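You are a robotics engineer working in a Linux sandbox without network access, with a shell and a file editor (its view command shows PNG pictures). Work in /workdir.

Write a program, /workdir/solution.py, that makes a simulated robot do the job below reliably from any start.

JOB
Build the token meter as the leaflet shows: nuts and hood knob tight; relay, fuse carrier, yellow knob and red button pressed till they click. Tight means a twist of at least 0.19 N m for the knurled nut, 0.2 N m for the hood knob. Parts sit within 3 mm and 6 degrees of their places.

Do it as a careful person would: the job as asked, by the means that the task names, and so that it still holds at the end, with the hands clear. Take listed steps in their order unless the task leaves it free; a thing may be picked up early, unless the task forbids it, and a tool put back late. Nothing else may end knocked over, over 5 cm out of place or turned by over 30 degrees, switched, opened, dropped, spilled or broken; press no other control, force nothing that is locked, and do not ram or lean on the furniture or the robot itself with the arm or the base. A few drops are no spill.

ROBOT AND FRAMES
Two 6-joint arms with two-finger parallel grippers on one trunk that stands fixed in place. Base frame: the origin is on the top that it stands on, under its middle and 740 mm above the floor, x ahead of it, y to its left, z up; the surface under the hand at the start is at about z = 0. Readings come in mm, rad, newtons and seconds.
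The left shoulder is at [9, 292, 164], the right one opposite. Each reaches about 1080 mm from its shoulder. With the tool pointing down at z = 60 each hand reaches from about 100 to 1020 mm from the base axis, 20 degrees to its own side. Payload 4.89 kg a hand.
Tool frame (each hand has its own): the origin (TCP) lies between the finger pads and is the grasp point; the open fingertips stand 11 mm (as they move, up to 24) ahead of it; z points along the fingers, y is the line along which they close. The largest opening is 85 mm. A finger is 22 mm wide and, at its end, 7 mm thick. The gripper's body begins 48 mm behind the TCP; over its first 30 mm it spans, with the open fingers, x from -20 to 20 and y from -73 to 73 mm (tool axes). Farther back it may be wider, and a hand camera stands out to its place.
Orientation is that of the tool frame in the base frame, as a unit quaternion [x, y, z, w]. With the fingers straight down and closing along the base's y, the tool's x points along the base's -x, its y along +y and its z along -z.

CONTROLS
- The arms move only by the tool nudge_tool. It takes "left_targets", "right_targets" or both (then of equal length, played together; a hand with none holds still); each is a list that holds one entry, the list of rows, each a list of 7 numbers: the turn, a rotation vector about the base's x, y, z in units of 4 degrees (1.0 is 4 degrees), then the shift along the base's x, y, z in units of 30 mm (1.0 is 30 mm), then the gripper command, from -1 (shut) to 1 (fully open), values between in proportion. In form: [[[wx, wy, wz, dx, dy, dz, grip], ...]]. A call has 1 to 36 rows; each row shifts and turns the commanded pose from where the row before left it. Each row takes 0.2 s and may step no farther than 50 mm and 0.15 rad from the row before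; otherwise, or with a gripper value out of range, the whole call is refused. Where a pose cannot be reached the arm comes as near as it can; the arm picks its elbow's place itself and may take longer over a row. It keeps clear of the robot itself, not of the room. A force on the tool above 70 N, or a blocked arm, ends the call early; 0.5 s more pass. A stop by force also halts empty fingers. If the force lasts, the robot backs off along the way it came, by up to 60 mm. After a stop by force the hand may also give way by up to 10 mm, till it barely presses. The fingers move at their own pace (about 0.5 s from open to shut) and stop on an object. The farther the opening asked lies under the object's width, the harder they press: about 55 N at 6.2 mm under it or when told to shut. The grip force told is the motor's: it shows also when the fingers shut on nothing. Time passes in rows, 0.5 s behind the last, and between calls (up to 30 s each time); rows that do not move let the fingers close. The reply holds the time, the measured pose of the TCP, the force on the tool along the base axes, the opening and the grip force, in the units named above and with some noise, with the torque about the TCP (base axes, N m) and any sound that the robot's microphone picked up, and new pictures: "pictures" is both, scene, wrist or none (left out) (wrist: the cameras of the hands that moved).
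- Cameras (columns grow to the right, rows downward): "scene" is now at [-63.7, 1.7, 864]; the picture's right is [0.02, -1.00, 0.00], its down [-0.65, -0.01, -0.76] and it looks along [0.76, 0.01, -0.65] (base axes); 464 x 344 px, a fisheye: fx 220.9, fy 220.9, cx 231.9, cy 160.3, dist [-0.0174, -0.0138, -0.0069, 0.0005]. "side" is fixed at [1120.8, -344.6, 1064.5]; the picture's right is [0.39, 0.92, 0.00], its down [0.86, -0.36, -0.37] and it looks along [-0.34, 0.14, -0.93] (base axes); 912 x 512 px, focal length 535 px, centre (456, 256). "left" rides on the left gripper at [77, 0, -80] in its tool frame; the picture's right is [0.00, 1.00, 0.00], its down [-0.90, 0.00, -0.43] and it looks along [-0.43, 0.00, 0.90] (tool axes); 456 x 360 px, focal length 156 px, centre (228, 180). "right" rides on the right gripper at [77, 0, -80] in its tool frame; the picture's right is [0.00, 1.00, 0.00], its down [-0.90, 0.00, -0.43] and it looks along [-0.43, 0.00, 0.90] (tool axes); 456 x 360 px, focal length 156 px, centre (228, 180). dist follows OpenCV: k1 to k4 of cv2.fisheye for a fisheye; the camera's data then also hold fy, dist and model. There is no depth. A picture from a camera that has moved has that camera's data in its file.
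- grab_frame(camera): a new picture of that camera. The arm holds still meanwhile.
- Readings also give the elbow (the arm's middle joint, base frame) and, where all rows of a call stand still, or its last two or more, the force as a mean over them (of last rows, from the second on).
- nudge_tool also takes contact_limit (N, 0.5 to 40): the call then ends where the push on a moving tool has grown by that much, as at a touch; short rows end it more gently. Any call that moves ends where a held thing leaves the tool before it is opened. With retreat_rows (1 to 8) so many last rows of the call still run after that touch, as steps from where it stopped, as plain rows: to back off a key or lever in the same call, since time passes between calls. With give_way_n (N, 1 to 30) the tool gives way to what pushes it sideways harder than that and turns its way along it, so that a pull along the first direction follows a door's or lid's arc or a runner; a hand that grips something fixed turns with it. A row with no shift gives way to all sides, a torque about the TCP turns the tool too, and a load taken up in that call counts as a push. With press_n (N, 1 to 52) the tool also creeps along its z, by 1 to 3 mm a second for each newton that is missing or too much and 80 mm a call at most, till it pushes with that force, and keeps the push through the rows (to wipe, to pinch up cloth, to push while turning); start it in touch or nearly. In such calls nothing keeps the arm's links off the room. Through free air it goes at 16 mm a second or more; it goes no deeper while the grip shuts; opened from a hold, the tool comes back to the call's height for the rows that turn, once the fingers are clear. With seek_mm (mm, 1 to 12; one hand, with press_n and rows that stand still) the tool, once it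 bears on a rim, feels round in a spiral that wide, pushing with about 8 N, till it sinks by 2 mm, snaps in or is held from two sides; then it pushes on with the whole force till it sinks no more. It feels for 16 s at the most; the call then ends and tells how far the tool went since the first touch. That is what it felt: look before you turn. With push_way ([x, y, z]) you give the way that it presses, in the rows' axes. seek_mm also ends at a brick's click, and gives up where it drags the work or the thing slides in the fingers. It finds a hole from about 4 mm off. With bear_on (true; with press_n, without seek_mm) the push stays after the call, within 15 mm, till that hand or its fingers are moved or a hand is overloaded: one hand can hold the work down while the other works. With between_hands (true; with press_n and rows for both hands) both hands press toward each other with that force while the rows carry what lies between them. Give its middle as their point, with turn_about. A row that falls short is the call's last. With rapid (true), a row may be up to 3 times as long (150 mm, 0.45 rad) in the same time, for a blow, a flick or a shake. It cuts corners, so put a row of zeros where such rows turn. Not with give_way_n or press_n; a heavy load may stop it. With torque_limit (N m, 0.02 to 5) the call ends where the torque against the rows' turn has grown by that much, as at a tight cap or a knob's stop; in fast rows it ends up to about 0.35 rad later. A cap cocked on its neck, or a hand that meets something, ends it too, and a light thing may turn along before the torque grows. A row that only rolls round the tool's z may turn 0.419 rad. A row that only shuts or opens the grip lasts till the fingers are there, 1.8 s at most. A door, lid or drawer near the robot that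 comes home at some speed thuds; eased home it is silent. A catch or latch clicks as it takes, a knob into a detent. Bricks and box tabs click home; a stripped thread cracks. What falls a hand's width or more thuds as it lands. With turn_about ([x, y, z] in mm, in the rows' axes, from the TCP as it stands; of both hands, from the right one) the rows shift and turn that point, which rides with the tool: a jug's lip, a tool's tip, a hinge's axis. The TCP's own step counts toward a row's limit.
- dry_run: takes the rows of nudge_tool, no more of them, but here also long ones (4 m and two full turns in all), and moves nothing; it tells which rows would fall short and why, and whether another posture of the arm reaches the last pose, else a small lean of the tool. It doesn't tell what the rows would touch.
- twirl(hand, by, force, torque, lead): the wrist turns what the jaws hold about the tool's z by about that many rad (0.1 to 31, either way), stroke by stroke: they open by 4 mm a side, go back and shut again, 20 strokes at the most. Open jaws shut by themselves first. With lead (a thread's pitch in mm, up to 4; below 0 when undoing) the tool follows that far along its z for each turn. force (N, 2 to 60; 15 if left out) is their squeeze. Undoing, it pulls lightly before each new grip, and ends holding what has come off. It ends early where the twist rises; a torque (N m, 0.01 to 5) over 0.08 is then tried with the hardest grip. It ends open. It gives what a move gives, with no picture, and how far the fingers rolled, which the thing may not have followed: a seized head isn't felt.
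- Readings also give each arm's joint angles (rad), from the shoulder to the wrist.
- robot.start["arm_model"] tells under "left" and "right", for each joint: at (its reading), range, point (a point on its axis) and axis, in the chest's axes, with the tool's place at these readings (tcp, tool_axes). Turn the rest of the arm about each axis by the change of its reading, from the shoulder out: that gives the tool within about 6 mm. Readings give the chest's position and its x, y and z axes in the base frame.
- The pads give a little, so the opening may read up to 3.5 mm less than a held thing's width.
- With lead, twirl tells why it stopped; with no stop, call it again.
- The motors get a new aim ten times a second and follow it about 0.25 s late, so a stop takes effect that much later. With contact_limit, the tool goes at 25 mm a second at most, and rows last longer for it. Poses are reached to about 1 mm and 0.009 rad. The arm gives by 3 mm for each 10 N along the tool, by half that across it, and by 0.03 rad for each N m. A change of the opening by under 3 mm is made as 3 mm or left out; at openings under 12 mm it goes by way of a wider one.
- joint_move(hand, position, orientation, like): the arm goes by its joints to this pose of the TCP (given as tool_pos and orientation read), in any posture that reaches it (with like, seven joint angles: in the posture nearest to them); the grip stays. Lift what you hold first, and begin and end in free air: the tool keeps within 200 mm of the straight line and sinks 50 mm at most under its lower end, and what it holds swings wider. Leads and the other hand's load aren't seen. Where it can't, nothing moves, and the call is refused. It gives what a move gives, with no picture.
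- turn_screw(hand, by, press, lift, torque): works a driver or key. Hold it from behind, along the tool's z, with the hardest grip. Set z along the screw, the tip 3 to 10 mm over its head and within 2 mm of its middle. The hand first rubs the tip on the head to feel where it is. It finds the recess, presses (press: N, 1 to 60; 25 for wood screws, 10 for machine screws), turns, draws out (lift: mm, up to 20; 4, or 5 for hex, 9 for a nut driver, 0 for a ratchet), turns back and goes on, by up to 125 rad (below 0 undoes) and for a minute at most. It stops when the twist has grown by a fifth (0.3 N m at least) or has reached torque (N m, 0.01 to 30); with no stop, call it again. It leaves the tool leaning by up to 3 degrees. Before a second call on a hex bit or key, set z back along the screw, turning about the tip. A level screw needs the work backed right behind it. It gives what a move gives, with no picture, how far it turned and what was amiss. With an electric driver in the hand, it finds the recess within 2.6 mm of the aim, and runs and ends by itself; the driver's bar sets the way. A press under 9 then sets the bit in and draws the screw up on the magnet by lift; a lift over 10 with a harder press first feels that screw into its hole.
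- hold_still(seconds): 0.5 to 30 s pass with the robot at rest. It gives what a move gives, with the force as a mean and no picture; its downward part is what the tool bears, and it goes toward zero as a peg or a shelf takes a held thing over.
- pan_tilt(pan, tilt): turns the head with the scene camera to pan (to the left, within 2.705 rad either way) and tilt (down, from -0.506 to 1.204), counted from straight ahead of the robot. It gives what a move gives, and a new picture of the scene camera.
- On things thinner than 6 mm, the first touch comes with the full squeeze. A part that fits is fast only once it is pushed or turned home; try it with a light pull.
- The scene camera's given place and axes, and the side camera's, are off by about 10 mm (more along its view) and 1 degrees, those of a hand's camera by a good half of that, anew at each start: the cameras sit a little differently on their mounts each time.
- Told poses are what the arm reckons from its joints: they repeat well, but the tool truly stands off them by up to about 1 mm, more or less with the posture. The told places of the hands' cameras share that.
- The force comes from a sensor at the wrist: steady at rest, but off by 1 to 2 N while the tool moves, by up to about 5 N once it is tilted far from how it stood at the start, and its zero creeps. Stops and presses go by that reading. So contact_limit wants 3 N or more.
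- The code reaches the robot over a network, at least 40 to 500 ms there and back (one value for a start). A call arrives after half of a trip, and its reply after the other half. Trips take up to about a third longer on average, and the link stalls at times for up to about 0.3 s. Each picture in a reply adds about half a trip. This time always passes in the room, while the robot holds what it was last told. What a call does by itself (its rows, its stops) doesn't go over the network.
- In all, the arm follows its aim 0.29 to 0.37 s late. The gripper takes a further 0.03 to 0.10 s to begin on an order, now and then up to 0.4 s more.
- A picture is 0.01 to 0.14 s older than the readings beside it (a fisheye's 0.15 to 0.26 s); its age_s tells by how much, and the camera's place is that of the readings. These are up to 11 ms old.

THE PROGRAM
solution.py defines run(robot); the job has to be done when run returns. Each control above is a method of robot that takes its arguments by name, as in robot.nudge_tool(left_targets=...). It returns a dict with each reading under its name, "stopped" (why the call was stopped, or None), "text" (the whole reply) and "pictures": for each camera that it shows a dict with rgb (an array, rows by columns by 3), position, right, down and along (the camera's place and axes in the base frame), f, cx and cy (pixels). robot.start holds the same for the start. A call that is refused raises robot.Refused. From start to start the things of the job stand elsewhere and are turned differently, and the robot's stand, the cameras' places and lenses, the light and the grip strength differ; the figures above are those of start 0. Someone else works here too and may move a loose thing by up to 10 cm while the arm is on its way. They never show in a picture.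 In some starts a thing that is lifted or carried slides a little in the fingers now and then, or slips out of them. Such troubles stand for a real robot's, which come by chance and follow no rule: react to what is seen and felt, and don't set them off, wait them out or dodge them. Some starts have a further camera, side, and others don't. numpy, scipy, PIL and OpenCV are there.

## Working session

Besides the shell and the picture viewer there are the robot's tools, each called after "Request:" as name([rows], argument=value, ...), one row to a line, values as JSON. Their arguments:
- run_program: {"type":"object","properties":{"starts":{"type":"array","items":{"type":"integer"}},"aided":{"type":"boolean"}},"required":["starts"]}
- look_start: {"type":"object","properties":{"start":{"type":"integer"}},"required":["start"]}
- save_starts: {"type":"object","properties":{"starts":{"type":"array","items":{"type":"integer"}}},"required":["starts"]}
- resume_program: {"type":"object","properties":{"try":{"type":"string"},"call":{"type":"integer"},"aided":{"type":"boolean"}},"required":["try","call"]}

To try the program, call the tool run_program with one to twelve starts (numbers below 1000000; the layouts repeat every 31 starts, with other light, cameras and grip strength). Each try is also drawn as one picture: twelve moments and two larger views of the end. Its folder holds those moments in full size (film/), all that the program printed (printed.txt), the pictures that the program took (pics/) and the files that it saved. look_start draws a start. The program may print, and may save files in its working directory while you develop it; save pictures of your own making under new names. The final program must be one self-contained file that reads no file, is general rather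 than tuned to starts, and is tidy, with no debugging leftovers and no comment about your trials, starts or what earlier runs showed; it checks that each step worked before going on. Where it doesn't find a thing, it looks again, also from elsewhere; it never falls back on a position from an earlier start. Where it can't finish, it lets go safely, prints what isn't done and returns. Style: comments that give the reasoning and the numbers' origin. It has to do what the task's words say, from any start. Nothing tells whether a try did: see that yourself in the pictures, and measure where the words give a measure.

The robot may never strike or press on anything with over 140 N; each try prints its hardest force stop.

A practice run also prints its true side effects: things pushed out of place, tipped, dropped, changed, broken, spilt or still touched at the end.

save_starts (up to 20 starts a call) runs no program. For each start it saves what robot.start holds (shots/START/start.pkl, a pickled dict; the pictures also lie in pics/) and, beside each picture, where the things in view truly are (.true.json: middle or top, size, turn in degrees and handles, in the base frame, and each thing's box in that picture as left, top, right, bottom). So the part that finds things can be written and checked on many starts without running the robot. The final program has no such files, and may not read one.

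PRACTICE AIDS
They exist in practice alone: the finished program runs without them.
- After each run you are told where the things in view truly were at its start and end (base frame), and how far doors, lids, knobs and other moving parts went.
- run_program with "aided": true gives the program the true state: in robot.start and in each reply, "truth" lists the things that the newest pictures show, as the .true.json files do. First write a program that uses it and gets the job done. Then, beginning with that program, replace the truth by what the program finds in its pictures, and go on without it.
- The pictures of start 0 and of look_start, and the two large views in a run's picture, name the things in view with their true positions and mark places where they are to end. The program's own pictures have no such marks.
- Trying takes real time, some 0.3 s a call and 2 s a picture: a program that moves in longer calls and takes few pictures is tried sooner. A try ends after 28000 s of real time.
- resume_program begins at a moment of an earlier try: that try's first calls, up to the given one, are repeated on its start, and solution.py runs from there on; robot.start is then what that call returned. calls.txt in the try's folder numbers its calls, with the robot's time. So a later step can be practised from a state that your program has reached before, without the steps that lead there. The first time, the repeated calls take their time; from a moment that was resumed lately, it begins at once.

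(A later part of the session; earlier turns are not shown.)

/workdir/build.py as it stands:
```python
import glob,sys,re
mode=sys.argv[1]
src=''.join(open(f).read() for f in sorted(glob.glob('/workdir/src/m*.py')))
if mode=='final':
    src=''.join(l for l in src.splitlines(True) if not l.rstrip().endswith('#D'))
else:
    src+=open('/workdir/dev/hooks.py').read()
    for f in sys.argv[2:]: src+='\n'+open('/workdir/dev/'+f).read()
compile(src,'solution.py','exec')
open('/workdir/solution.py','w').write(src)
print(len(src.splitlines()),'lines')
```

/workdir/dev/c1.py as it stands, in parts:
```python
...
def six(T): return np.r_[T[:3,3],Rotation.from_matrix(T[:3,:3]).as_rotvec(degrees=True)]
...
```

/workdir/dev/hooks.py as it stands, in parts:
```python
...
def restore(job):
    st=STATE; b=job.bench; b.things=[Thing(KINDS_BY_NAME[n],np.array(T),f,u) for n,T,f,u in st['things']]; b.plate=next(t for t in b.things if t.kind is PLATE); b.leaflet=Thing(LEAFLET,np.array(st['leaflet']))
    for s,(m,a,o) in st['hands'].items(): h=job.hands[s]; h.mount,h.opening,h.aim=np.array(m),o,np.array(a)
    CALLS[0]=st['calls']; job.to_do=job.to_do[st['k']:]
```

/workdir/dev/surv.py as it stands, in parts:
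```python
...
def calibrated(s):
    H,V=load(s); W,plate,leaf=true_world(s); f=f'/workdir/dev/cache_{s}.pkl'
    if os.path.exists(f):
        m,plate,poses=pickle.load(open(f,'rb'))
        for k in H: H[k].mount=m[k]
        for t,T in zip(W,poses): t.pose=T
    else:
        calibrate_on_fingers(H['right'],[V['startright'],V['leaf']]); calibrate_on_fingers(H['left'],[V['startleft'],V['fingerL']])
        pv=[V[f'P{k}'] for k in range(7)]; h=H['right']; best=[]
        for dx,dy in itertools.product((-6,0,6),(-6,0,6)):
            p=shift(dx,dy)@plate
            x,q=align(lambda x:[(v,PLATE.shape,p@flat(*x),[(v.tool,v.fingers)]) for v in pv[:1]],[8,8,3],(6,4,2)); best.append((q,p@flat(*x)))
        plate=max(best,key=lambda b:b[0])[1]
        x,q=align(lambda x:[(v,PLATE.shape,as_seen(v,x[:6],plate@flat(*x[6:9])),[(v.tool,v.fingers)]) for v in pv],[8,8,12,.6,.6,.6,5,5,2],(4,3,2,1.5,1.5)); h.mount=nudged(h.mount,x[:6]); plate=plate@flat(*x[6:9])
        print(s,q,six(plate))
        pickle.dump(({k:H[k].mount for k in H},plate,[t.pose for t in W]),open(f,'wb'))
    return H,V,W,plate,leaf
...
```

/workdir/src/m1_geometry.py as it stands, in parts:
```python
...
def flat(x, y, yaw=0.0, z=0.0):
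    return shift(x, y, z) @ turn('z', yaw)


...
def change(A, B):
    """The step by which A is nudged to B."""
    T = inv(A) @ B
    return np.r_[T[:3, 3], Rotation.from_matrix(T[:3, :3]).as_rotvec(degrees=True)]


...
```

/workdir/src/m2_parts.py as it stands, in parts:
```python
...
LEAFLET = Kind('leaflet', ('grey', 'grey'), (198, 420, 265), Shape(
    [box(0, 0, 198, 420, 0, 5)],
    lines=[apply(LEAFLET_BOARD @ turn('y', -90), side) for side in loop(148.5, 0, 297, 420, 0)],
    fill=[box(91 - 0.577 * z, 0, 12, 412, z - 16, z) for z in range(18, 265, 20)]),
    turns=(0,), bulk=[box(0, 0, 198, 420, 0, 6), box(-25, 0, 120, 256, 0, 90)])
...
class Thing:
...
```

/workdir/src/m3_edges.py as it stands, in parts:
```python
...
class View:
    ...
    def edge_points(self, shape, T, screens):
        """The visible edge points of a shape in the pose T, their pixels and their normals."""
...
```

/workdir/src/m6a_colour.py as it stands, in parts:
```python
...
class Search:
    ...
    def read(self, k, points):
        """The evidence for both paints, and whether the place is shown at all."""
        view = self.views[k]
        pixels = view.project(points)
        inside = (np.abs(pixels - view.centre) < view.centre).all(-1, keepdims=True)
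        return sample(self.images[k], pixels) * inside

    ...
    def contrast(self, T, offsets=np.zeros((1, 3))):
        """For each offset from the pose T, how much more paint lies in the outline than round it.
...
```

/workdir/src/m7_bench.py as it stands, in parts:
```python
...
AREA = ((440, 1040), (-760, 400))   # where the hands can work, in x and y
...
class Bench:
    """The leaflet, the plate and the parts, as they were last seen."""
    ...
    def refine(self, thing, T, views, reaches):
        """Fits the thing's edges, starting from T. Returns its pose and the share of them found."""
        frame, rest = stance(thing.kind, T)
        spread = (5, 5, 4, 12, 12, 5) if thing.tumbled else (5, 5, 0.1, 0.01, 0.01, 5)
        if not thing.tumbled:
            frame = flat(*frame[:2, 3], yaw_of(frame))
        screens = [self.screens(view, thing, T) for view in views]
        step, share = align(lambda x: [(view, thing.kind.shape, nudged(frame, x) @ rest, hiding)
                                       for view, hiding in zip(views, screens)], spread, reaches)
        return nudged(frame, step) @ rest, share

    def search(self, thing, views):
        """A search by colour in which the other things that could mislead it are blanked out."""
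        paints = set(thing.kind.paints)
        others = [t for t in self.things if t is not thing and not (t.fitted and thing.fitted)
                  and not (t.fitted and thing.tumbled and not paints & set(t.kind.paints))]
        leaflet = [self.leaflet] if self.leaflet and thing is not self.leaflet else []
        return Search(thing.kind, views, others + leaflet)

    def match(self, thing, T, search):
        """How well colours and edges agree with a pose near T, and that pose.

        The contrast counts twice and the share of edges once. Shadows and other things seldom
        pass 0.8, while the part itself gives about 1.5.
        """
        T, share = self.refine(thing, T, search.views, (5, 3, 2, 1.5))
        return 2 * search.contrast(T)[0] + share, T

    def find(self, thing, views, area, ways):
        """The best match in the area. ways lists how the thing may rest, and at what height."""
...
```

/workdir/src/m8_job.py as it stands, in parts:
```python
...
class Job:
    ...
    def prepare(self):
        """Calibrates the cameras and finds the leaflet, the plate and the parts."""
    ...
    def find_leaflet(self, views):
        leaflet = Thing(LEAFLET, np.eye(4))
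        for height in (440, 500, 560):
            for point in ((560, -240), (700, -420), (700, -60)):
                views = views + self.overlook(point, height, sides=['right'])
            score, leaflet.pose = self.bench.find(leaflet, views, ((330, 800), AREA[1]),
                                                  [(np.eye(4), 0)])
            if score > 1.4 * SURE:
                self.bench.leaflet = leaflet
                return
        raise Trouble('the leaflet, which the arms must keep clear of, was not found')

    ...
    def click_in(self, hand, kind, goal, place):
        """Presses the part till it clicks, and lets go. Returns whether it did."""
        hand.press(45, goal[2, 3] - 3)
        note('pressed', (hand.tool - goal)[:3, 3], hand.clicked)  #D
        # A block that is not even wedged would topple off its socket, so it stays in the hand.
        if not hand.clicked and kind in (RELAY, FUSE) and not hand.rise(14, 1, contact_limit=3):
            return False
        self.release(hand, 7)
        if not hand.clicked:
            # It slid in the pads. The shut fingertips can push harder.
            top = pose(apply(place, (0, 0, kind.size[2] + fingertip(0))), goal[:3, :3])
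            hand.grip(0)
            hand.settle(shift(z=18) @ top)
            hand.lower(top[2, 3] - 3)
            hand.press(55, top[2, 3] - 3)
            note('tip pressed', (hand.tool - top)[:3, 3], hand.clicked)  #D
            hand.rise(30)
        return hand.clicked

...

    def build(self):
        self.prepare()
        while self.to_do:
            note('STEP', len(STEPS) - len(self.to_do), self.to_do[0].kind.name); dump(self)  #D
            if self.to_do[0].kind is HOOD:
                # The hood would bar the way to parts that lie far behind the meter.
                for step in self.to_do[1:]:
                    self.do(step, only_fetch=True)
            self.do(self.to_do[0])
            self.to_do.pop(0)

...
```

```bash
cd /workdir/dev && export OMP_NUM_THREADS=1 OPENBLAS_NUM_THREADS=1 && cat c1.py | head -40 && cat > d2.py <<'E'
from surv import *
for s in map(int,sys.argv[1:]):
    H,V,W,plate,leaf=calibrated(s); t0=time.time(); b=Bench(); L=Thing(LEAFLET,np.eye(4))
    m0=b.match; R=[]
    def m(th,T,search):
        T2,share=b.refine(th,T,search.views,(5,3,2,1.5)); c=search.contrast(T2)[0]
        R.append((c,share,change(leaf,T2)[[0,1,5]],change(leaf,T)[[0,1,5]])); return m0(th,T,search)
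    b.match=m
    sc,L.pose=b.find(L,[V[k] for k in ('leaf','startright','startleft','fingerL','R0')],((330,800),AREA[1]),[(np.eye(4),0)])
    print(s,six(leaf)[[0,1,5]])
    for r in R: print('   %.2f %.2f'%r[:2],*r[2:])
E
python3 d2.py 0 5 3
```

```text
from lib import *
from crops import sheet,gam
class FH:
    def __init__(s,side): s.side=side; s.mount=np.eye(4)
def mkview(h,d):
    h.reply={'pictures':{h.side:d}}; h.tool=d['tool']; h.gap=d['gap']; return View(h)
def load(s):
    L=pickle.load(open(f'/workdir/runs/011_start{s}/log.pkl','rb')); H={k:FH(k) for k in SIDES}
    return H,{k:mkview(H[d['side']],d) for k,d in L.items()}
def six(T): return np.r_[T[:3,3],Rotation.from_matrix(T[:3,:3]).as_rotvec(degrees=True)]
def overlay(view,shape,T,screens=(),size=450,pad=10,g=0.7):
    P,uv,n=view.edge_points(shape,T,screens)
    if len(uv)==0: return np.zeros((size,size,3),np.uint8)
    off,st=edge_offsets(view.rgb,uv,n,1.5)
    lo=np.maximum(uv.min(0)-pad,0).astype(int);hi=np.minimum(uv.max(0)+pad,(456,360)).astype(int); s=size/max(hi-lo)
    im=gam(cv2.resize(view.rgb[lo[1]:hi[1],lo[0]:hi[0]].astype(np.uint8),None,fx=s,fy=s,interpolation=cv2.INTER_CUBIC),g).copy()
    for p,o,g in zip(uv,off,st):
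        q=((p-lo)*s*16-8).astype(int)
        cv2.circle(im,tuple(q.tolist()),14,(255,0,255) if g<.25 else (0,255,0) if abs(o)<0.6 else (255,0,0),-1,cv2.LINE_AA,4)
    return im[:size,:size]
if __name__=='__main__':
  for s in range(12):
    H,V=load(s); h=H['right']; W,plate,leaf=true_world(s)
    def seen(view,x,T): c=view.camera; return c@inv(nudged(c,x))@T
    fv=[V['startright'],V['leaf']]
    t0=time.time()
    # coarse
    best=[]
    for c in itertools.product((-6,0,6),(-6,0,6),(-12,0,12)):
        h.mount=shift(*c)
        x,q=align(lambda x:[(v,pad_edges(v.gap),seen(v,x,v.tool),()) for v in fv],[8,8,12,.1,.1,.1],(6,4,2))
        best.append((q,nudged(h.mount,x)))
    best.sort(key=lambda b:-b[0]); h.mount=best[0][1]
    x,q=align(lambda x:[(v,pad_edges(v.gap),seen(v,x,v.tool),()) for v in fv],[8,8,12,.6,.6,.6],(2,1.5,1.5)); h.mount=nudged(h.mount,x)
    print(s,'fing',six(h.mount),round(q,2),sum(b[0]>best[0][0]-.03 for b in best),round(time.time()-t0,1))
    pv=[V[f'P{k}'] for k in range(7)]
    # plate pose
    best=[]
    for dx,dy in itertools.product((-6,0,6),(-6,0,6)):
        p=shift(dx,dy)@plate
0 [ 486. -231.   -4.]
   0.55 0.24 [ -19.05   -3.79 -176.31] [ -20.29   -4.26 -176.  ]
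   0.42 0.35 [-18.48  -3.83   4.25] [-20.29  -4.26   4.  ]
   0.53 0.49 [305.93 191.16   4.22] [299.56 188.77   5.5 ]
   0.53 0.43 [ 304.43  191.47 -176.08] [ 299.56  188.77 -174.5 ]
   0.53 0.49 [305.95 191.24   4.22] [299.96 189.59   5.5 ]
   0.53 0.42 [ 304.41  191.91 -176.08] [ 299.96  189.59 -174.5 ]
5 [ 490. -274.    4.]
   0.48 0.38 [ -2.14 -49.96  -0.18] [  1.6  -49.98  -1.  ]
   0.35 0.25 [ -2.68 -49.79 179.62] [  1.6  -49.98 179.  ]
   0.51 0.22 [-13.28   0.29 178.34] [-15.13   5.23 179.  ]
   0.52 0.39 [-11.2   -0.64  -1.4 ] [-15.13   5.23  -1.  ]
   0.49 0.31 [298.16 363.02 -14.74] [288.73 364.71 -13.  ]
   0.42 0.27 [295.52 363.37 165.77] [288.73 364.71 167.  ]
3 [ 501. -279.    0.]
   0.54 0.41 [ -1.01 -35.57  -0.5 ] [  6.08 -35.12  -1.5 ]
   0.33 0.26 [ -0.98 -35.56 179.14] [  6.08 -35.12 178.5 ]
   0.68 0.65 [-1.67  1.17  0.08] [6.08 4.58 0.  ]
   0.45 0.31 [   0.69    1.38 -179.23] [  6.08   4.58 180.  ]
   0.68 0.65 [-1.69  1.14  0.07] [ 3.71  5.17 -0.  ]
   0.46 0.36 [ -2.26   0.95 179.92] [  3.71   5.17 180.  ]
```

```bash
cd /workdir/dev && export OMP_NUM_THREADS=1 OPENBLAS_NUM_THREADS=1 && cat > d3.py <<'E'
from surv import *
s=int(sys.argv[1])
H,V,W,plate,leaf=calibrated(s)
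ims=[]
for k in ('leaf','startright','startleft','fingerL','R0','R3'):
    v=V[k]; im=cv2.resize(v.rgb.astype(np.uint8),None,fx=1,fy=1).copy()
    for T,c in ((leaf,(0,255,0)),(leaf@flat(306,191,4),(255,0,0))):
        P,uv,n=v.edge_points(LEAFLET.shape,T,[(v.tool,v.fingers)])
        for p in uv: cv2.circle(im,tuple(p.astype(int).tolist()),0,c,-1)
    cv2.putText(im,k+str(v.tool[:3,3].round()),(4,14),0,.45,(255,255,0)); ims.append(im)
cv2.imwrite('/workdir/pics/d3.png',np.vstack([np.hstack(ims[:3]),np.hstack(ims[3:])])[...,::-1])
E
python3 d3.py 0
```

```text
(no output)
```

View /workdir/pics/d3.png

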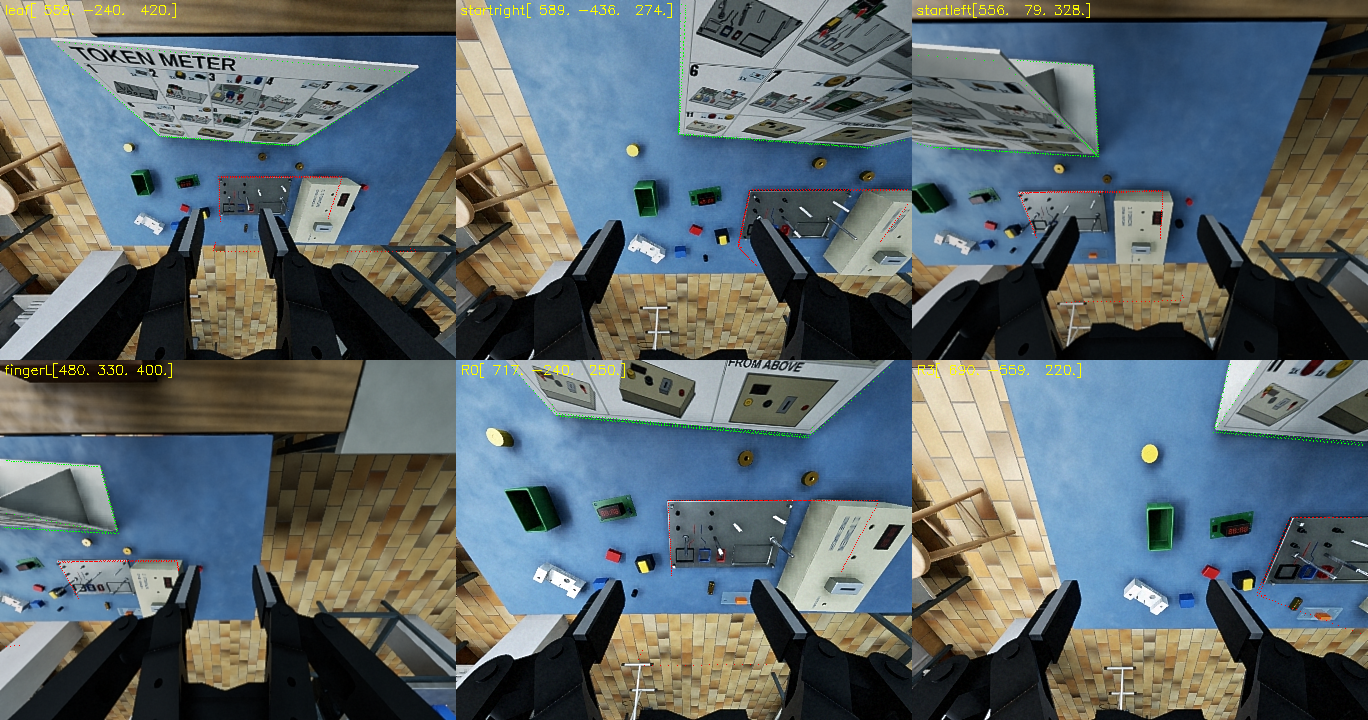

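```bash
cd /workdir && export OMP_NUM_THREADS=1 OPENBLAS_NUM_THREADS=1 && python3 - <<'E'
import re
p='src/m7_bench.py'; s=open(p).read()
s=s.replace("""        spread = (5, 5, 4, 12, 12, 5) if thing.tumbled else (5, 5, 0.1, 0.01, 0.01, 5)
""","""        spread = (5, 5, 4, 12, 12, 5) if thing.tumbled else (5, 5, 0.1, 0.01, 0.01, 5)
""")
s=s.replace("""        T, share = self.refine(thing, T, search.views, (5, 3, 2, 1.5))
        return""","""        # The colours place a large thing less exactly than a small one.
        wide = (20, 14, 9) if thing.kind is LEAFLET else ()
        T, share = self.refine(thing, T, search.views, (*wide, 5, 3, 2, 1.5))
        return""")
open(p,'w').write(s)
E
cd dev && cat > d2.py <<'E'
from surv import *
for s in map(int,sys.argv[1:]):
    H,V,W,plate,leaf=calibrated(s); t0=time.time(); b=Bench(); L=Thing(LEAFLET,np.eye(4))
    m0=b.match; R=[]
    def m(th,T,search):
        sc,T2=m0(th,T,search); c=search.contrast(T2)[0]
        R.append((sc,sc-2*c,change(leaf,T2)[[0,1,5]].round(),change(leaf,T)[[0,1,5]].round())); return sc,T2
    b.match=m
    sc,L.pose=b.find(L,[V[k] for k in ('leaf','startright','startleft','fingerL','R0')],((330,800),AREA[1]),[(np.eye(4),0)])
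    R.sort(key=lambda r:-r[0]); good=[r for r in R if np.abs(r[2]).max()<8]; bad=[r for r in R if np.abs(r[2]).max()>=8]
    print(s,len(good),*['%.2f %.2f %s %s'%r for r in good[:1]+bad[:1]],sep=' | ')
E
(python3 d2.py 0 1 2 3 4 5 & python3 d2.py 6 7 8 9 10 11; wait) | sort -n
```

```text
0 | 1 | 2.00 0.60 [-3. -0.  1.] [-20.  -4.   4.] | 1.55 0.50 [306. 191.   4.] [300. 189.   6.]
1 | 2 | 1.70 0.58 [-1. -1.  1.] [ 3.  1. -0.] | 1.21 0.42 [  -2.   -1. -179.] [  3.   1. 180.]
2 | 2 | 1.97 0.64 [-1.  0. -0.] [5. 3. 0.] | 1.15 0.35 [ 115.  488. -148.] [ 134.  474. -154.]
3 | 3 | 2.01 0.66 [-2.  1.  0.] [  6. -35.  -2.] | 1.29 0.37 [ -2.   0. 180.] [  6. -35. 179.]
4 | 3 | 1.93 0.51 [-4.  2.  0.] [-17.   9.   5.] | 1.23 0.34 [  -4.    2. -180.] [ -17.    6. -176.]
5 | 1 | 1.82 0.51 [-3.  1. -1.] [-15.   5.  -1.] | 1.37 0.41 [ -4. -34.  -1.] [  2. -50.  -1.]
6 | 3 | 2.13 0.67 [-2.  0.  0.] [-1.  2.  1.] | 1.54 0.44 [  -3.    1. -179.] [  -1.    2. -179.]
7 | 3 | 2.12 0.64 [-3. -0.  0.] [4. 0. 2.] | 1.28 0.33 [ -4.  -1. 180.] [  0.  -0. 180.]
8 | 3 | 1.96 0.61 [-2. -1.  0.] [-6.  0.  0.] | 1.33 0.39 [  -3.   -1. -180.] [  -6.    0. -180.]
9 | 2 | 1.89 0.43 [-1. -1.  1.] [3. 3. 0.] | 1.32 0.37 [   2.    1. -180.] [   3.    3. -180.]
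10 | 2 | 2.02 0.59 [-2.  1.  0.] [-3.  3.  0.] | 1.16 0.34 [  27.  513. -132.] [  50.  496. -133.]
11 | 2 | 1.96 0.57 [-1.  1.  0.] [ 1. -1.  2.] | 1.34 0.37 [  -1.    2. -179.] [   1.   -1. -179.]
```

```bash
cd /workdir && export OMP_NUM_THREADS=1 OPENBLAS_NUM_THREADS=1 && python3 - <<'E'
p='src/m8_job.py'; s=open(p).read()
s=s.replace("""        for height in (440, 500, 560):
            for point""","""        # The plate and the hood side by side look a little like it, so the first match must be good.
        for height, enough in ((440, 1.8), (500, 1.7), (560, 1.4)):
            for point""")
s=s.replace("if score > 1.4 * SURE:\n                self.bench.leaflet","if score > enough * SURE:\n                self.bench.leaflet")
s=s.replace("""    def build(self):
        self.prepare()
""","""    def build(self):
        if 'STATE' in globals(): restore(self); self.prepare = lambda: None  #D
        self.prepare()
""")
open(p,'w').write(s)
E
cat dev/mkstate.py; python3 build.py dev
```

```text
import pickle,sys,numpy as np
f=open(f'/workdir/runs/{sys.argv[1]}/state.pkl','rb')
def plain(x):
    if isinstance(x,np.ndarray): return x.tolist()
    if isinstance(x,np.generic): return x.item()
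    if isinstance(x,dict): return {k:plain(v) for k,v in x.items()}
    if isinstance(x,(list,tuple)): return [plain(v) for v in x]
    return x
while True:
    st=pickle.load(f)
    if st['k']==int(sys.argv[2]): break
open('/workdir/dev/state.py','w').write('STATE='+repr(plain(st))+'\n'); print('call',st['calls'])
1780 lines
```

Request:
run_program(starts=[100,101,102])

```text
start 100: the program ran to its end; ended at 2180 s after 751 calls; force stops 1, the hardest at 70 N; side effects: none; picture: runs/019_start100/film.png
truly, at the start (base frame, mm): timer board middle [732.0, -498.0, 13.0], turned -29.0 degrees; transformer middle [935.0, -358.0, 16.0], turned -31.0 degrees; token track middle [917.0, -588.0, 12.0], turned -66.0 degrees; gauge rail middle [975.0, -89.0, 6.0], turned -157.0 degrees; round magnet middle [927.0, -116.0, 9.0], turned 32.0 degrees; track cover middle [956.0, 44.0, 9.0], turned 88.0 degrees; cash cup middle [668.0, -607.0, 20.0], turned -122.0 degrees; meter hood middle [720.0, 125.0, 41.0], turned -59.0 degrees; relay middle [637.0, -514.0, 10.0], turned -59.0 degrees; fuse carrier middle [762.0, -359.0, 6.0], turned 66.0 degrees; knurled nut middle [894.0, 254.0, 8.0], turned -52.0 degrees; knurled nut middle [949.0, -296.0, 8.0], turned -6.0 degrees; hood knob middle [917.0, 158.0, 9.0], turned 31.0 degrees; minutes knob middle [715.0, -363.0, 9.0], turned 95.0 degrees; return button middle [899.0, 111.0, 9.0], turned -167.0 degrees; meter leaflet middle [474.0, -277.0, 133.0], turned 84.0 degrees
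truly, at the end (base frame, mm): timer board middle [675.0, -189.0, 29.0], turned 100.0 degrees; transformer middle [759.0, -195.0, 24.0], turned 99.0 degrees; token track middle [656.0, -66.0, 20.0], turned 100.0 degrees; gauge rail middle [669.0, -70.0, 25.0], turned -81.0 degrees; round magnet middle [644.0, -56.0, 22.0], turned 156.0 degrees; track cover middle [655.0, -65.0, 41.0], turned 100.0 degrees; cash cup middle [668.0, -607.0, 20.0], turned -122.0 degrees; meter hood middle [709.0, 162.0, 41.0], turned -68.0 degrees; relay middle [751.0, -150.0, 24.0], turned -80.0 degrees; fuse carrier middle [745.0, -114.0, 23.0], turned 100.0 degrees; knurled nut middle [641.0, -27.0, 43.0], turned 24.0 degrees; knurled nut middle [670.0, -104.0, 43.0], turned 85.0 degrees; hood knob middle [917.0, 158.0, 9.0], turned 31.0 degrees; minutes knob middle [715.0, -363.0, 9.0], turned 95.0 degrees; return button middle [899.0, 111.0, 9.0], turned -167.0 degrees; meter leaflet middle [474.0, -277.0, 133.0], turned 84.0 degrees
relay: the fingers closed to 36.4 mm on the relay
relay: the part slipped out of the right hand
fuse carrier: the part slipped out of the right hand
knurled nut: the knurled nut does not get tight
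knurled nut: something lies where the knurled nut was to be set down
knurled nut: something lies where the knurled nut was to be set down
knurled nut: something lies where the knurled nut was to be set down
knurled nut: something lies where the knurled nut was to be set down
knurled nut: the part slipped out of the right hand
knurled nut: something lies where the knurled nut was to be set down
knurled nut: the part slipped out of the right hand
Stopped: the knurled nut could not be fitted. Not fitted: knurled nut, cash cup, hood, hood knob, red button, yellow knob

start 101: the program ran to its end; ended at 1774 s after 583 calls; force stops 0; side effects: none; picture: runs/019_start101/film.png
truly, at the start (base frame, mm): timer board middle [603.0, -594.0, 13.0], turned -157.0 degrees; transformer middle [815.0, -710.0, 16.0], turned -85.0 degrees; token track middle [775.0, -512.0, 12.0], turned -158.0 degrees; gauge rail middle [890.0, -701.0, 6.0], turned 1.0 degrees; round magnet middle [925.0, -410.0, 9.0], turned -37.0 degrees; track cover middle [843.0, -82.0, 9.0], turned -178.0 degrees; cash cup middle [955.0, -516.0, 20.0], turned -113.0 degrees; meter hood middle [682.0, 75.0, 41.0], turned 180.0 degrees; relay middle [809.0, -408.0, 10.0], turned 179.0 degrees; fuse carrier middle [901.0, -601.0, 6.0], turned -137.0 degrees; knurled nut middle [947.0, -213.0, 8.0], turned -146.0 degrees; knurled nut middle [837.0, -11.0, 8.0], turned 155.0 degrees; hood knob middle [910.0, 65.0, 9.0], turned 138.0 degrees; minutes knob middle [632.0, -351.0, 9.0], turned -1.0 degrees; return button middle [886.0, 229.0, 9.0], turned -172.0 degrees; meter leaflet middle [473.0, -254.0, 133.0], turned 85.0 degrees
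truly, at the end (base frame, mm): timer board middle [747.0, -320.0, 29.0], turned 90.0 degrees; transformer middle [829.0, -340.0, 24.0], turned 91.0 degrees; token track middle [775.0, -512.0, 12.0], turned -158.0 degrees; gauge rail middle [890.0, -701.0, 6.0], turned 1.0 degrees; round magnet middle [925.0, -410.0, 9.0], turned -37.0 degrees; track cover middle [843.0, -82.0, 9.0], turned -178.0 degrees; cash cup middle [955.0, -516.0, 20.0], turned -113.0 degrees; meter hood middle [682.0, 75.0, 41.0], turned 180.0 degrees; relay middle [829.0, -295.0, 24.0], turned 90.0 degrees; fuse carrier middle [908.0, -310.0, 15.0], turned -180.0 degrees; knurled nut middle [947.0, -213.0, 8.0], turned -146.0 degrees; knurled nut middle [837.0, -11.0, 8.0], turned 155.0 degrees; hood knob middle [910.0, 65.0, 9.0], turned 138.0 degrees; minutes knob middle [632.0, -351.0, 9.0], turned -1.0 degrees; return button middle [886.0, 229.0, 9.0], turned -172.0 degrees; meter leaflet middle [473.0, -254.0, 133.0], turned 85.0 degrees
relay: the relay does not click this way up
fuse carrier: the fuse carrier does not click this way up
fuse carrier: the fuse carrier does not click this way up
fuse carrier: the fuse carrier does not click this way up
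fuse carrier: the fuse carrier does not click this way up
Stopped: the fuse carrier could not be fitted. Not fitted: fuse carrier, token track, magnet, gauge rail, track cover, knurled nut, knurled nut, cash cup, hood, hood knob, red button, yellow knob

start 102: the program ran to its end; ended at 1612 s after 528 calls; force stops 0; side effects: none; picture: runs/019_start102/film.png
truly, at the start (base frame, mm): timer board middle [689.0, -338.0, 13.0], turned 168.0 degrees; transformer middle [644.0, -512.0, 16.0], turned 161.0 degrees; token track middle [853.0, -354.0, 12.0], turned -99.0 degrees; gauge rail middle [676.0, -431.0, 6.0], turned 132.0 degrees; round magnet middle [879.0, 90.0, 9.0], turned -70.0 degrees; track cover middle [910.0, -111.0, 9.0], turned 84.0 degrees; cash cup middle [743.0, -430.0, 20.0], turned -105.0 degrees; meter hood middle [632.0, 224.0, 41.0], turned -61.0 degrees; relay middle [912.0, -250.0, 10.0], turned 78.0 degrees; fuse carrier middle [800.0, -545.0, 6.0], turned 94.0 degrees; knurled nut middle [656.0, -186.0, 8.0], turned 46.0 degrees; knurled nut middle [952.0, 263.0, 8.0], turned -95.0 degrees; hood knob middle [807.0, 89.0, 9.0], turned -80.0 degrees; minutes knob middle [941.0, -404.0, 9.0], turned -152.0 degrees; return button middle [893.0, -24.0, 9.0], turned 171.0 degrees; meter leaflet middle [515.0, -234.0, 133.0], turned 88.0 degrees
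truly, at the end (base frame, mm): timer board middle [746.0, -219.0, 29.0], turned 91.0 degrees; transformer middle [829.0, -240.0, 24.0], turned -90.0 degrees; token track middle [854.0, -354.0, 12.0], turned -100.0 degrees; gauge rail middle [676.0, -431.0, 6.0], turned 132.0 degrees; round magnet middle [879.0, 90.0, 9.0], turned -70.0 degrees; track cover middle [910.0, -111.0, 9.0], turned 84.0 degrees; cash cup middle [743.0, -430.0, 20.0], turned -105.0 degrees; meter hood middle [632.0, 224.0, 41.0], turned -61.0 degrees; relay middle [828.0, -195.0, 24.0], turned 90.0 degrees; fuse carrier middle [910.0, -220.0, 15.0], turned 180.0 degrees; knurled nut middle [656.0, -186.0, 8.0], turned 46.0 degrees; knurled nut middle [952.0, 263.0, 8.0], turned -95.0 degrees; hood knob middle [807.0, 89.0, 9.0], turned -80.0 degrees; minutes knob middle [941.0, -404.0, 9.0], turned -152.0 degrees; return button middle [893.0, -24.0, 9.0], turned 171.0 degrees; meter leaflet middle [515.0, -234.0, 133.0], turned 88.0 degrees
relay: the relay does not click this way up
fuse carrier: the part slipped out of the right hand
fuse carrier: the part slipped out of the right hand
fuse carrier: the fuse carrier does not click this way up
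fuse carrier: the fuse carrier does not click this way up
fuse carrier: the part slipped out of the right hand
fuse carrier: the right hand has no room for a look
Stopped: the fuse carrier could not be fitted. Not fitted: fuse carrier, token track, magnet, gauge rail, track cover, knurled nut, knurled nut, cash cup, hood, hood knob, red button, yellow knob
```

```bash
cd /workdir/runs && grep -v '^\[[0-9]*\]     ' 019_start101/log.txt | cut -c1-200 | sed -n '1,200p' | grep -v "find " | head -120
```

```text
[1] mount right [-2.94  6.59 -1.91  0.5   0.14 -0.25] 0.78
[2] mount left [-0.54 -3.13  0.9   0.57  0.28 -0.53] 0.69
[19] meter [-0.87 -2.68  0.03 -0.98] 0.59
[19] meter [ 0.5  -1.19 -0.58 -0.72 -0.14  0.12  0.79 -0.02 -0.25 -0.  ] 0.82
[19] STEP 0 transformer
[20] recognise transformer 1.84 [ 1.49 -2.    0.01 -0.   -0.    1.1 ]
[20] plan transformer right 0 36 True [ 814.29 -710.33   -0.01    0.     -0.     95.4 ] [ 826.47 -340.72    7.99   -0.      0.01  -90.06]
[21] close [-0.25  0.4  -0.02  0.    0.   -0.13] 0.79
[22] above [ 0.04  0.11  0.02  0.    0.   -0.38] 0.75
[27] slide 63.91 [ 9 15  1  3 10  5  3  4  4 18 20 16 57  8  5 18 19  4  9  9  4  1  2  1  2]
[27] meter [0.22 0.01 0.09 0.19] 0.74
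[31] lowered 0 [ 0.19 -0.47 -0.3 ]
[34] meter [-0.16 -0.34 -0.1   0.07] 0.83
[34] FITTED transformer [ 0.37 -0.33  0.49] 0.74
[34] STEP 1 timer board
[35] recognise timer board 1.65 [-2.16  0.5  -0.03  0.    0.   -0.3 ]
[35] plan timer board right 0 41 True [ 602.58 -593.58    0.     -0.      0.   -157.03] [ 744.8  -320.55   16.08    0.01    0.     89.93]
[36] close [ 0.32  0.11 -0.02  0.    0.   -0.21] 0.8
[37] above [-0.1   0.1  -0.11 -0.    0.    0.17] 0.83
[43] slide 164.68 [ 24  10  16  22  18  16  25  28  13   6  12  10 143  99  41  13  18  25  17  12  16  18  16  20  10]
[43] meter [0.36 0.41 0.   0.12] 0.62
[46] lowered 0 [ 0.52 -0.31 -0.26]
[49] meter [-0.6  -0.35  0.04  0.28] 0.81
[49] FITTED timer board [ 0.65 -0.02  0.16] 0.88
[49] STEP 2 relay
[50] recognise relay 1.48 [-0.06  0.06 -2.86 -0.28  0.    0.  ]
[50] plan relay right 0 32.0 False [ 825.35 -408.78   10.   -126.84    0.98  126.84] [ 863.86 -422.     10.    110.4    29.58 -110.4 ]
[51] close [-0.01 -0.36  0.76  0.64 -0.   -0.  ] 0.66
[52] above [-0.02  0.14 -0.1   0.34  0.   -0.  ] 0.79
[60] set down 0.01
[63] recognise relay 1.49 [-0.    1.43  0.88  0.12  0.   -0.  ]
[63] plan relay right 45 26.0 False [ 863.81 -423.68   10.    110.48   29.48 -110.48] [ 910. -310.    0.    0.    0.  -60.]
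[64] resync (np.float64(3.772465109502425), 0.08632406387058204)
[64] close [-0.01  0.05  0.26 -0.13  0.    0.  ] 0.68
[65] above [ 0.07 -0.14 -0.28 -0.48  0.   -0.  ] 0.66
[71] set down -0.49
[74] recognise relay 1.38 [ 0.06  0.95 -0.    0.   -0.   -1.82]
[74] plan relay right 0 20 True [ 910.85 -309.58   -0.      0.     -0.    -61.82] [ 826.81 -295.87    8.27   -0.      0.01  -90.03]
[75] close [ 0.28 -0.25 -0.01 -0.    0.    0.88] 0.68
[76] above [-0.1   0.02 -0.02  0.   -0.    0.7 ] 0.7
[82] slide 33.03 [11  1  2  6 12  1  0  0  1  0  1  0 33 12  5  1  1  1  1  2  1  1  1  0  0]
[82] meter [ 0.08  0.2  -0.01 -0.16] 0.77
[84] lowered 0 [0.36 0.19 7.63]
[96] pressed [ 0.76  0.19 -0.57] False
[97] putting back the relay does not click this way up
[100] set down -0.9
[102] TROUBLE the relay does not click this way up
[104] recognise relay 1.48 [ 0.99 -0.52 -0.03  0.    0.   -0.51]
[104] plan relay right 45 26.0 False [ 911.68 -310.46   32.    156.1   -89.63    0.  ] [ 640.   -296.     10.    -69.28   69.28   69.28]
[105] close [-0.25 -0.22  0.   -0.   -0.   -0.06] 0.71
[106] above [-0.27  0.13 -0.04  0.    0.    1.01] 0.68
[113] set down 1.02
[116] recognise relay 1.39 [ 0.01 -1.63  1.54 -0.61  0.   -0.  ]
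[116] plan relay right 45 26.0 False [ 641.63 -294.46    9.99  -69.73   68.99   69.73] [ 670. -310.    0.   -0.   -0.  -90.]
[117] resync (np.float64(3.0043500939784877), 0.29877213681875553)
[117] close [ 0.01  0.82 -0.06  0.4  -0.    0.  ] 0.81
[118] above [ 0.01  0.02 -0.01  0.02 -0.   -0.  ] 0.76
[127] set down -0.22
[130] recognise relay 1.57 [-1.23 -1.02 -0.    0.   -0.    0.51]
[130] plan relay right 0 20 True [ 668.98 -308.77   -0.     -0.     -0.    -89.49] [ 826.6  -295.79    7.83   -0.      0.01  -90.04]
[131] close [-0.16 -0.97  0.   -0.    0.    0.34] 0.8
[132] above [ 0.08  0.23  0.07  0.    0.   -1.22] 0.83
[139] slide 33.48 [ 0  0 10  2  1  2  8  3  1  0 11  1 21  6  0  2  1  1  2  1  0  1  0  0  0]
[139] meter [ 0.15 -0.24  0.02 -0.08] 0.8
[142] lowered 0 [ 0.26 -0.07  6.85]
[149] pressed [0.26 0.23 0.05] True
[152] meter [ 0.02 -0.    0.01 -0.15] 0.82
[152] FITTED relay [ 0.1  -0.27 -0.24] 0.81
[152] STEP 3 fuse carrier
[153] recognise fuse carrier 1.71 [-0.08  2.58 -1.95  0.65  0.   -0.  ]
[153] plan fuse carrier right 45 24.0 False [ 912.02 -590.84    6.    102.52   39.8  -102.52] [ 850. -430.    0.    0.    0.    0.]
[154] close [-0.02 -0.31 -0.29 -1.08  0.    0.  ] 0.86
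[155] above [-0.05 -0.03  0.19 -0.08 -0.   -0.  ] 0.85
[163] set down -0.52
[166] recognise fuse carrier 1.55 [ 0.84 -1.34 -0.   -0.   -0.    1.75]
[166] plan fuse carrier right 0 12 True [ 850.84 -431.34   -0.     -0.     -0.      1.75] [ 826.87 -258.6     7.85   -0.      0.01  -90.  ]
[167] close [-2.02 -0.01 -0.    0.    0.    0.17] 0.64
[168] above [ 0.38 -0.05 -0.01 -0.   -0.   -1.97] 0.75
[174] slide 18.28 [ 0  0  3  6  0  0  4  6  0  1  0  0 17  7  0  0  0  0  0  0  0  0  0  0  0]
[174] meter [ 0.04 -0.13 -0.   -0.08] 0.76
[177] lowered 0 [-0.08 -0.03 -0.14]
[187] pressed [ 1.22  0.07 -6.04] False
[205] tip pressed [-0.61 -0.13 -0.25] False
[206] TROUBLE the fuse carrier does not click this way up
[210] recover fuse carrier 1.45 [ 824.36 -258.91    7.94    3.68    4.28   90.7 ] [0. 0. 1.]
[210] plan fuse carrier right -10 24 False [ 824.36 -258.91    7.94    3.68    4.28   90.7 ] [ 910. -310.    0.    0.    0.  120.]
[211] close [ 3.52 -0.38  0.52 -0.17 -6.66 -2.9 ] 0.75
[212] above [ 0.05  0.1  -0.06  0.45 -0.33 -0.56] 0.81
[220] set down 0.95
[223] recognise fuse carrier 1.68 [-2.14  0.57 -0.   -0.    0.   -3.42]
[223] plan fuse carrier right 0 12 True [ 910.57 -312.14   -0.     -0.      0.    116.58] [ 827.   -258.56    7.92   -0.      0.01  -90.01]
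[224] close [-0.19  0.77 -0.01  0.   -0.    4.77] 0.67
[225] above [-0.03 -0.77 -0.02 -0.   -0.   -0.12] 0.79
[233] slide 16.35 [ 0  0  6  1  0  1  0  6  0  0  3  0 16  3  2  1  0  1  0  0  0  0  1  0  0]
[233] meter [-0.05 -0.09  0.01 -0.08] 0.81
[237] lowered 0 [-0.16 -0.09  0.35]
[247] pressed [ 1.44 -0.29 -5.65] False
[268] tip pressed [ 0.5  -0.19 -0.35] False
[269] TROUBLE the fuse carrier does not click this way up
[273] recover fuse carrier 1.45 [ 825.27 -258.44    7.19    4.49    3.27   88.37] [0. 0. 1.]
[273] plan fuse carrier right 10 24 False [ 825.27 -258.44    7.19    4.49    3.27   88.37] [ 910. -310.    0.    0.    0.  120.]
[274] resync (np.float64(3.7010276720256114), 0.19409445910448284)
[274] close [-0.66  1.1  -0.28  2.94  1.66  0.12] 0.76
[275] above [-0.11 -0.54  0.2  -1.56  0.17  1.42] 0.79
[281] set down -0.89
[284] recognise fuse carrier 1.63 [ 0.17 -0.58 -0.   -0.   -0.   -2.5 ]
[284] plan fuse carrier right 0 12 True [ 910.42 -309.56   -0.     -0.     -0.    117.5 ] [ 827.09 -258.61    7.92    0.01    0.     90.  ]
[285] close [ 0.07  0.09 -0.01  0.    0.    2.03] 0.85
[286] above [ 0.08  0.19 -0.01  0.    0.    0.6 ] 0.88
[294] slide 18.15 [ 0  6  0  0  6  6  0  0  0  0  0  0 18  6  0  0  0  0  1  0  0  0  0  0  0]
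[294] meter [ 0.15 -0.56  0.   -0.25] 0.8
[298] lowered 0 [0.16 0.06 0.04]
[308] pressed [ 0.96 -0.24 -5.36] False
[327] tip pressed [ 0.64  0.06 -0.18] False
[328] TROUBLE the fuse carrier does not click this way up
[332] recover fuse carrier 1.47 [ 825.1  -260.41    8.44    2.08    7.02   91.65] [0. 0. 1.]
[332] plan fuse carrier right 10 24 False [ 825.1  -260.41    8.44    2.08    7.02   91.65] [ 910. -310.    0.    0.    0.  120.]
[334] close [ 0.82  0.2  -0.23  0.76 -1.58 -0.63] 0.73
[335] above [ 0.1  -0.12 -0.1  -0.16 -0.27  0.81] 0.74
[343] set down 0.28
```

```bash
cd /workdir/runs && sed -n '/^\[82\] meter/,/^\[102\] TROUBLE/p;/^\[139\] meter/,/^\[152\] meter/p;/^\[174\] meter/,/^\[206\] TROUBLE/p' 019_start101/log.txt | sed 's/nudge //; s/contact_limit/cl/; s/pictures/pic/' | cut -c1-170
```

```text
[82] meter [ 0.08  0.2  -0.01 -0.16] 0.77
[83]     r 2  t 342.7 [827.1, -295.6, 63.1] F [-0.3, 0.0, 0.2] gap 19.9 56.0  
[84]     r 8 {'cl': 5} t 344.7 [827.0, -295.6, 59.6] F [-0.4, 0.3, 0.8] gap 19.9 56.4 the force on the tool changed by as much as was asked 
[84] lowered 0 [0.36 0.19 7.63]
[85]     r 3  t 346.5 [827.0, -295.5, 59.6] F [-2.4, 0.0, 6.4] gap 19.9 55.8  
[86]     r 3  t 348.2 [827.2, -295.8, 52.8] F [-3.6, 0.0, 0.7] gap 19.9 56.1  
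[87]     r 3  t 350.0 [827.2, -295.9, 51.8] F [-5.1, 0.6, 4.7] gap 19.9 55.4  
[88]     r 3  t 351.8 [827.2, -296.0, 51.7] F [-7.3, 0.3, 9.6] gap 19.9 55.5  
[89]     r 3  t 353.6 [827.2, -296.0, 51.7] F [-9.6, 0.2, 15.5] gap 19.9 54.9  
[90]     r 3  t 355.3 [827.2, -296.1, 51.7] F [-8.4, 0.5, 21.3] gap 19.9 56.0  
[91]     r 3  t 357.1 [827.2, -296.0, 51.6] F [-9.0, 1.3, 26.2] gap 19.9 56.2  
[92]     r 3  t 358.9 [827.1, -295.9, 51.5] F [-10.9, -0.7, 31.6] gap 19.9 55.8  
[93]     r 3  t 360.7 [827.2, -295.9, 51.4] F [-13.8, -1.0, 36.7] gap 19.9 55.5  
[94]     r 3  t 362.4 [827.3, -295.9, 51.3] F [-16.6, -1.0, 43.3] gap 19.9 55.9  
[95]     r 3  t 364.2 [827.2, -295.6, 51.4] F [-17.6, -0.9, 49.6] gap 19.9 55.4  
[96]     r 8  t 366.9 [827.4, -295.6, 51.4] F [-1.4, -0.1, 3.0] gap 19.9 56.2  
[96] pressed [ 0.76  0.19 -0.57] False
[97]     r 14 {'cl': 3} t 370.9 [827.4, -295.8, 64.6] F [-0.6, 0.1, -0.1] gap 19.9 55.5  
[97] putting back the relay does not click this way up
[98]     r 7 {'cl': 4} t 373.4 [827.2, -295.9, 85.3] F [-0.1, -0.2, -0.7] gap 19.9 55.3  
[99]     r 11  t 376.8 [911.7, -310.4, 59.5] F [-0.3, -0.1, 0.1] gap 19.9 55.8  
[100]     r 12 {'cl': 4} t 380.1 [911.9, -310.1, 43.2] F [-0.7, -0.5, 0.6] gap 19.9 55.3 the force on the tool changed by as much as was asked 
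[100] set down -0.9
[101]     r 2  t 381.9 [911.9, -310.1, 43.2] F [-0.4, -0.2, 0.1] gap 26.9 0.1  
[102]     r 11  t 385.3 [911.7, -309.8, 95.0] F [-0.6, 0.1, 0.1] gap 26.9 0.1  
[102] TROUBLE the relay does not click this way up
[139] meter [ 0.15 -0.24  0.02 -0.08] 0.8
[140]     r 2  t 512.4 [825.5, -295.7, 63.1] F [-0.2, -0.4, -0.4] gap 19.9 55.7  
[141]     r 1  t 513.8 [826.7, -295.1, 62.9] F [-0.4, -0.9, -0.2] gap 19.9 55.6  
[142]     r 8 {'cl': 5} t 516.1 [827.1, -295.7, 58.4] F [0.1, -0.9, -0.8] gap 19.9 56.5 the force on the tool changed by as much as was asked 
[142] lowered 0 [ 0.26 -0.07  6.85]
[143]     r 3  t 517.8 [827.1, -295.7, 58.4] F [-1.8, -0.9, 3.7] gap 19.9 55.5  
[144]     r 3  t 519.6 [827.2, -295.7, 58.1] F [-3.4, -0.7, 9.3] gap 19.9 55.8  
[145]     r 3  t 521.3 [827.0, -295.7, 57.4] F [-4.8, -0.7, 13.1] gap 19.9 55.2  
[146]     r 3  t 523.1 [827.3, -295.6, 56.2] F [-6.3, -0.9, 17.9] gap 19.9 56.1  
[147]     r 3  t 524.9 [827.3, -295.6, 54.4] F [-7.3, -0.6, 20.7] gap 19.9 55.5  
[148]     r 3  t 526.6 [827.1, -295.4, 51.6] F [-7.6, -0.7, 21.9] gap 19.9 56.2  ['heard: snap']
[149]     r 4  t 528.7 [827.1, -295.4, 51.6] F [-1.1, 0.0, 2.8] gap 19.9 55.9  
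[149] pressed [0.26 0.23 0.05] True
[150]     r 2  t 530.4 [827.1, -295.6, 50.6] F [-0.5, 0.3, 0.3] gap 26.9 0.1  
[151]     r 9  t 533.4 [827.2, -295.5, 95.4] F [-0.4, -0.6, 0.5] gap 26.9 0.0  
[152]     r 7 {'pic': 'wrist'} t 536.0 [890.7, -295.2, 101.8] F [-0.5, -0.5, 0.1] gap 85.1 0.0  
[152] meter [ 0.02 -0.    0.01 -0.15] 0.82
[174] meter [ 0.04 -0.13 -0.   -0.08] 0.76
[175]     r 2  t 618.8 [825.1, -259.2, 60.5] F [0.0, -0.4, 0.1] gap 12.0 35.1  
[176]     r 1  t 620.3 [826.8, -258.5, 60.7] F [-0.5, -0.7, 0.0] gap 12.0 35.2  
[177]     r 9 {'cl': 5} t 623.3 [827.0, -258.6, 48.5] F [-0.5, 0.3, 0.5] gap 12.0 35.1 the force on the tool changed by as much as was asked 
[177] lowered 0 [-0.08 -0.03 -0.14]
[178]     r 3  t 625.1 [827.0, -258.5, 48.5] F [-3.1, 0.2, 6.4] gap 12.0 35.7  
[179]     r 3  t 626.8 [827.0, -258.5, 48.5] F [-4.9, 0.2, 12.2] gap 12.0 35.2  
[180]     r 3  t 628.5 [827.1, -258.4, 48.5] F [-6.0, 0.0, 17.7] gap 12.0 36.1  
[181]     r 3  t 630.3 [827.1, -258.5, 48.4] F [-9.1, 1.8, 23.7] gap 12.0 34.8  
[182]     r 3  t 632.1 [827.2, -258.5, 48.4] F [-11.4, -0.6, 29.2] gap 12.0 35.1  
[183]     r 3  t 633.9 [827.3, -258.4, 48.4] F [-12.4, -0.8, 34.4] gap 12.0 35.1  
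[184]     r 3  t 635.6 [827.6, -258.4, 47.6] F [-12.4, 1.4, 39.1] gap 12.0 35.5  
[185]     r 3  t 637.4 [827.9, -258.4, 45.8] F [-9.8, 0.4, 39.2] gap 12.0 35.2  
[186]     r 3  t 639.2 [828.8, -258.4, 42.9] F [-9.2, 0.4, 39.8] gap 12.0 35.7  
[187]     r 7  t 641.8 [828.3, -258.5, 42.6] F [3.8, 1.0, 3.0] gap 12.0 35.1  
[187] pressed [ 1.22  0.07 -6.04] False
[188]     r 14 {'cl': 3} t 643.5 [828.4, -258.6, 42.7] F [3.1, -0.6, 0.2] gap 12.0 35.6 the force on the tool changed by as much as was asked 
[189]     r 2  t 645.3 [827.2, -259.4, 42.6] F [-0.4, 0.1, 0.3] gap 18.8 0.1  
[190]     r 11  t 648.7 [827.1, -259.1, 95.4] F [-0.8, -0.2, -0.5] gap 18.8 0.0  
[191]     r 2  t 650.5 [827.1, -259.2, 95.4] F [-0.8, -0.2, -0.5] gap 0.0 45.3  
[192]     r 2  t 652.0 [825.8, -259.5, 80.2] F [-0.5, 0.1, 0.4] gap 0.0 44.5  
[193]     r 1  t 653.4 [826.8, -258.7, 80.0] F [-0.8, 0.3, 0.3] gap 0.0 45.3  
[194]     r 11 {'cl': 5} t 656.8 [826.9, -258.6, 61.9] F [-1.0, -0.8, 4.3] gap 0.0 46.0  
[195]     r 3  t 658.5 [826.9, -258.6, 61.8] F [-3.3, -0.9, 10.1] gap 0.0 46.4  
[196]     r 3  t 660.3 [826.9, -258.6, 61.8] F [-5.4, -1.0, 16.0] gap 0.0 45.5  
[197]     r 3  t 662.1 [827.0, -258.6, 61.7] F [-7.0, -1.2, 21.7] gap 0.0 46.1  
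[198]     r 3  t 663.9 [827.0, -258.6, 61.7] F [-9.2, -1.5, 27.6] gap 0.0 45.8  
[199]     r 3  t 665.6 [827.1, -258.6, 61.6] F [-10.8, -1.8, 33.5] gap 0.0 45.9  
[200]     r 3  t 667.4 [827.1, -258.6, 61.6] F [-9.4, -2.4, 38.4] gap 0.0 45.7  
[201]     r 3  t 669.1 [827.1, -258.6, 61.6] F [-11.1, -2.7, 44.3] gap 0.0 45.8  
[202]     r 3  t 670.9 [827.1, -258.6, 61.5] F [-12.9, -2.6, 50.1] gap 0.0 46.3  
[203]     r 3  t 672.6 [827.2, -258.5, 61.5] F [-14.8, -2.8, 55.6] gap 0.0 46.2  
[204]     r 9  t 675.6 [827.1, -258.4, 61.9] F [1.6, -0.3, 4.5] gap 0.0 45.9  
[205]     r 1  t 676.9 [826.4, -258.7, 61.9] F [-0.5, 0.2, 3.0] gap 0.0 46.0  
[205] tip pressed [-0.61 -0.13 -0.25] False
[206]     r 3  t 678.8 [826.4, -258.7, 90.5] F [-0.3, -0.4, -0.4] gap 0.0 45.3  
[206] TROUBLE the fuse carrier does not click this way up
```

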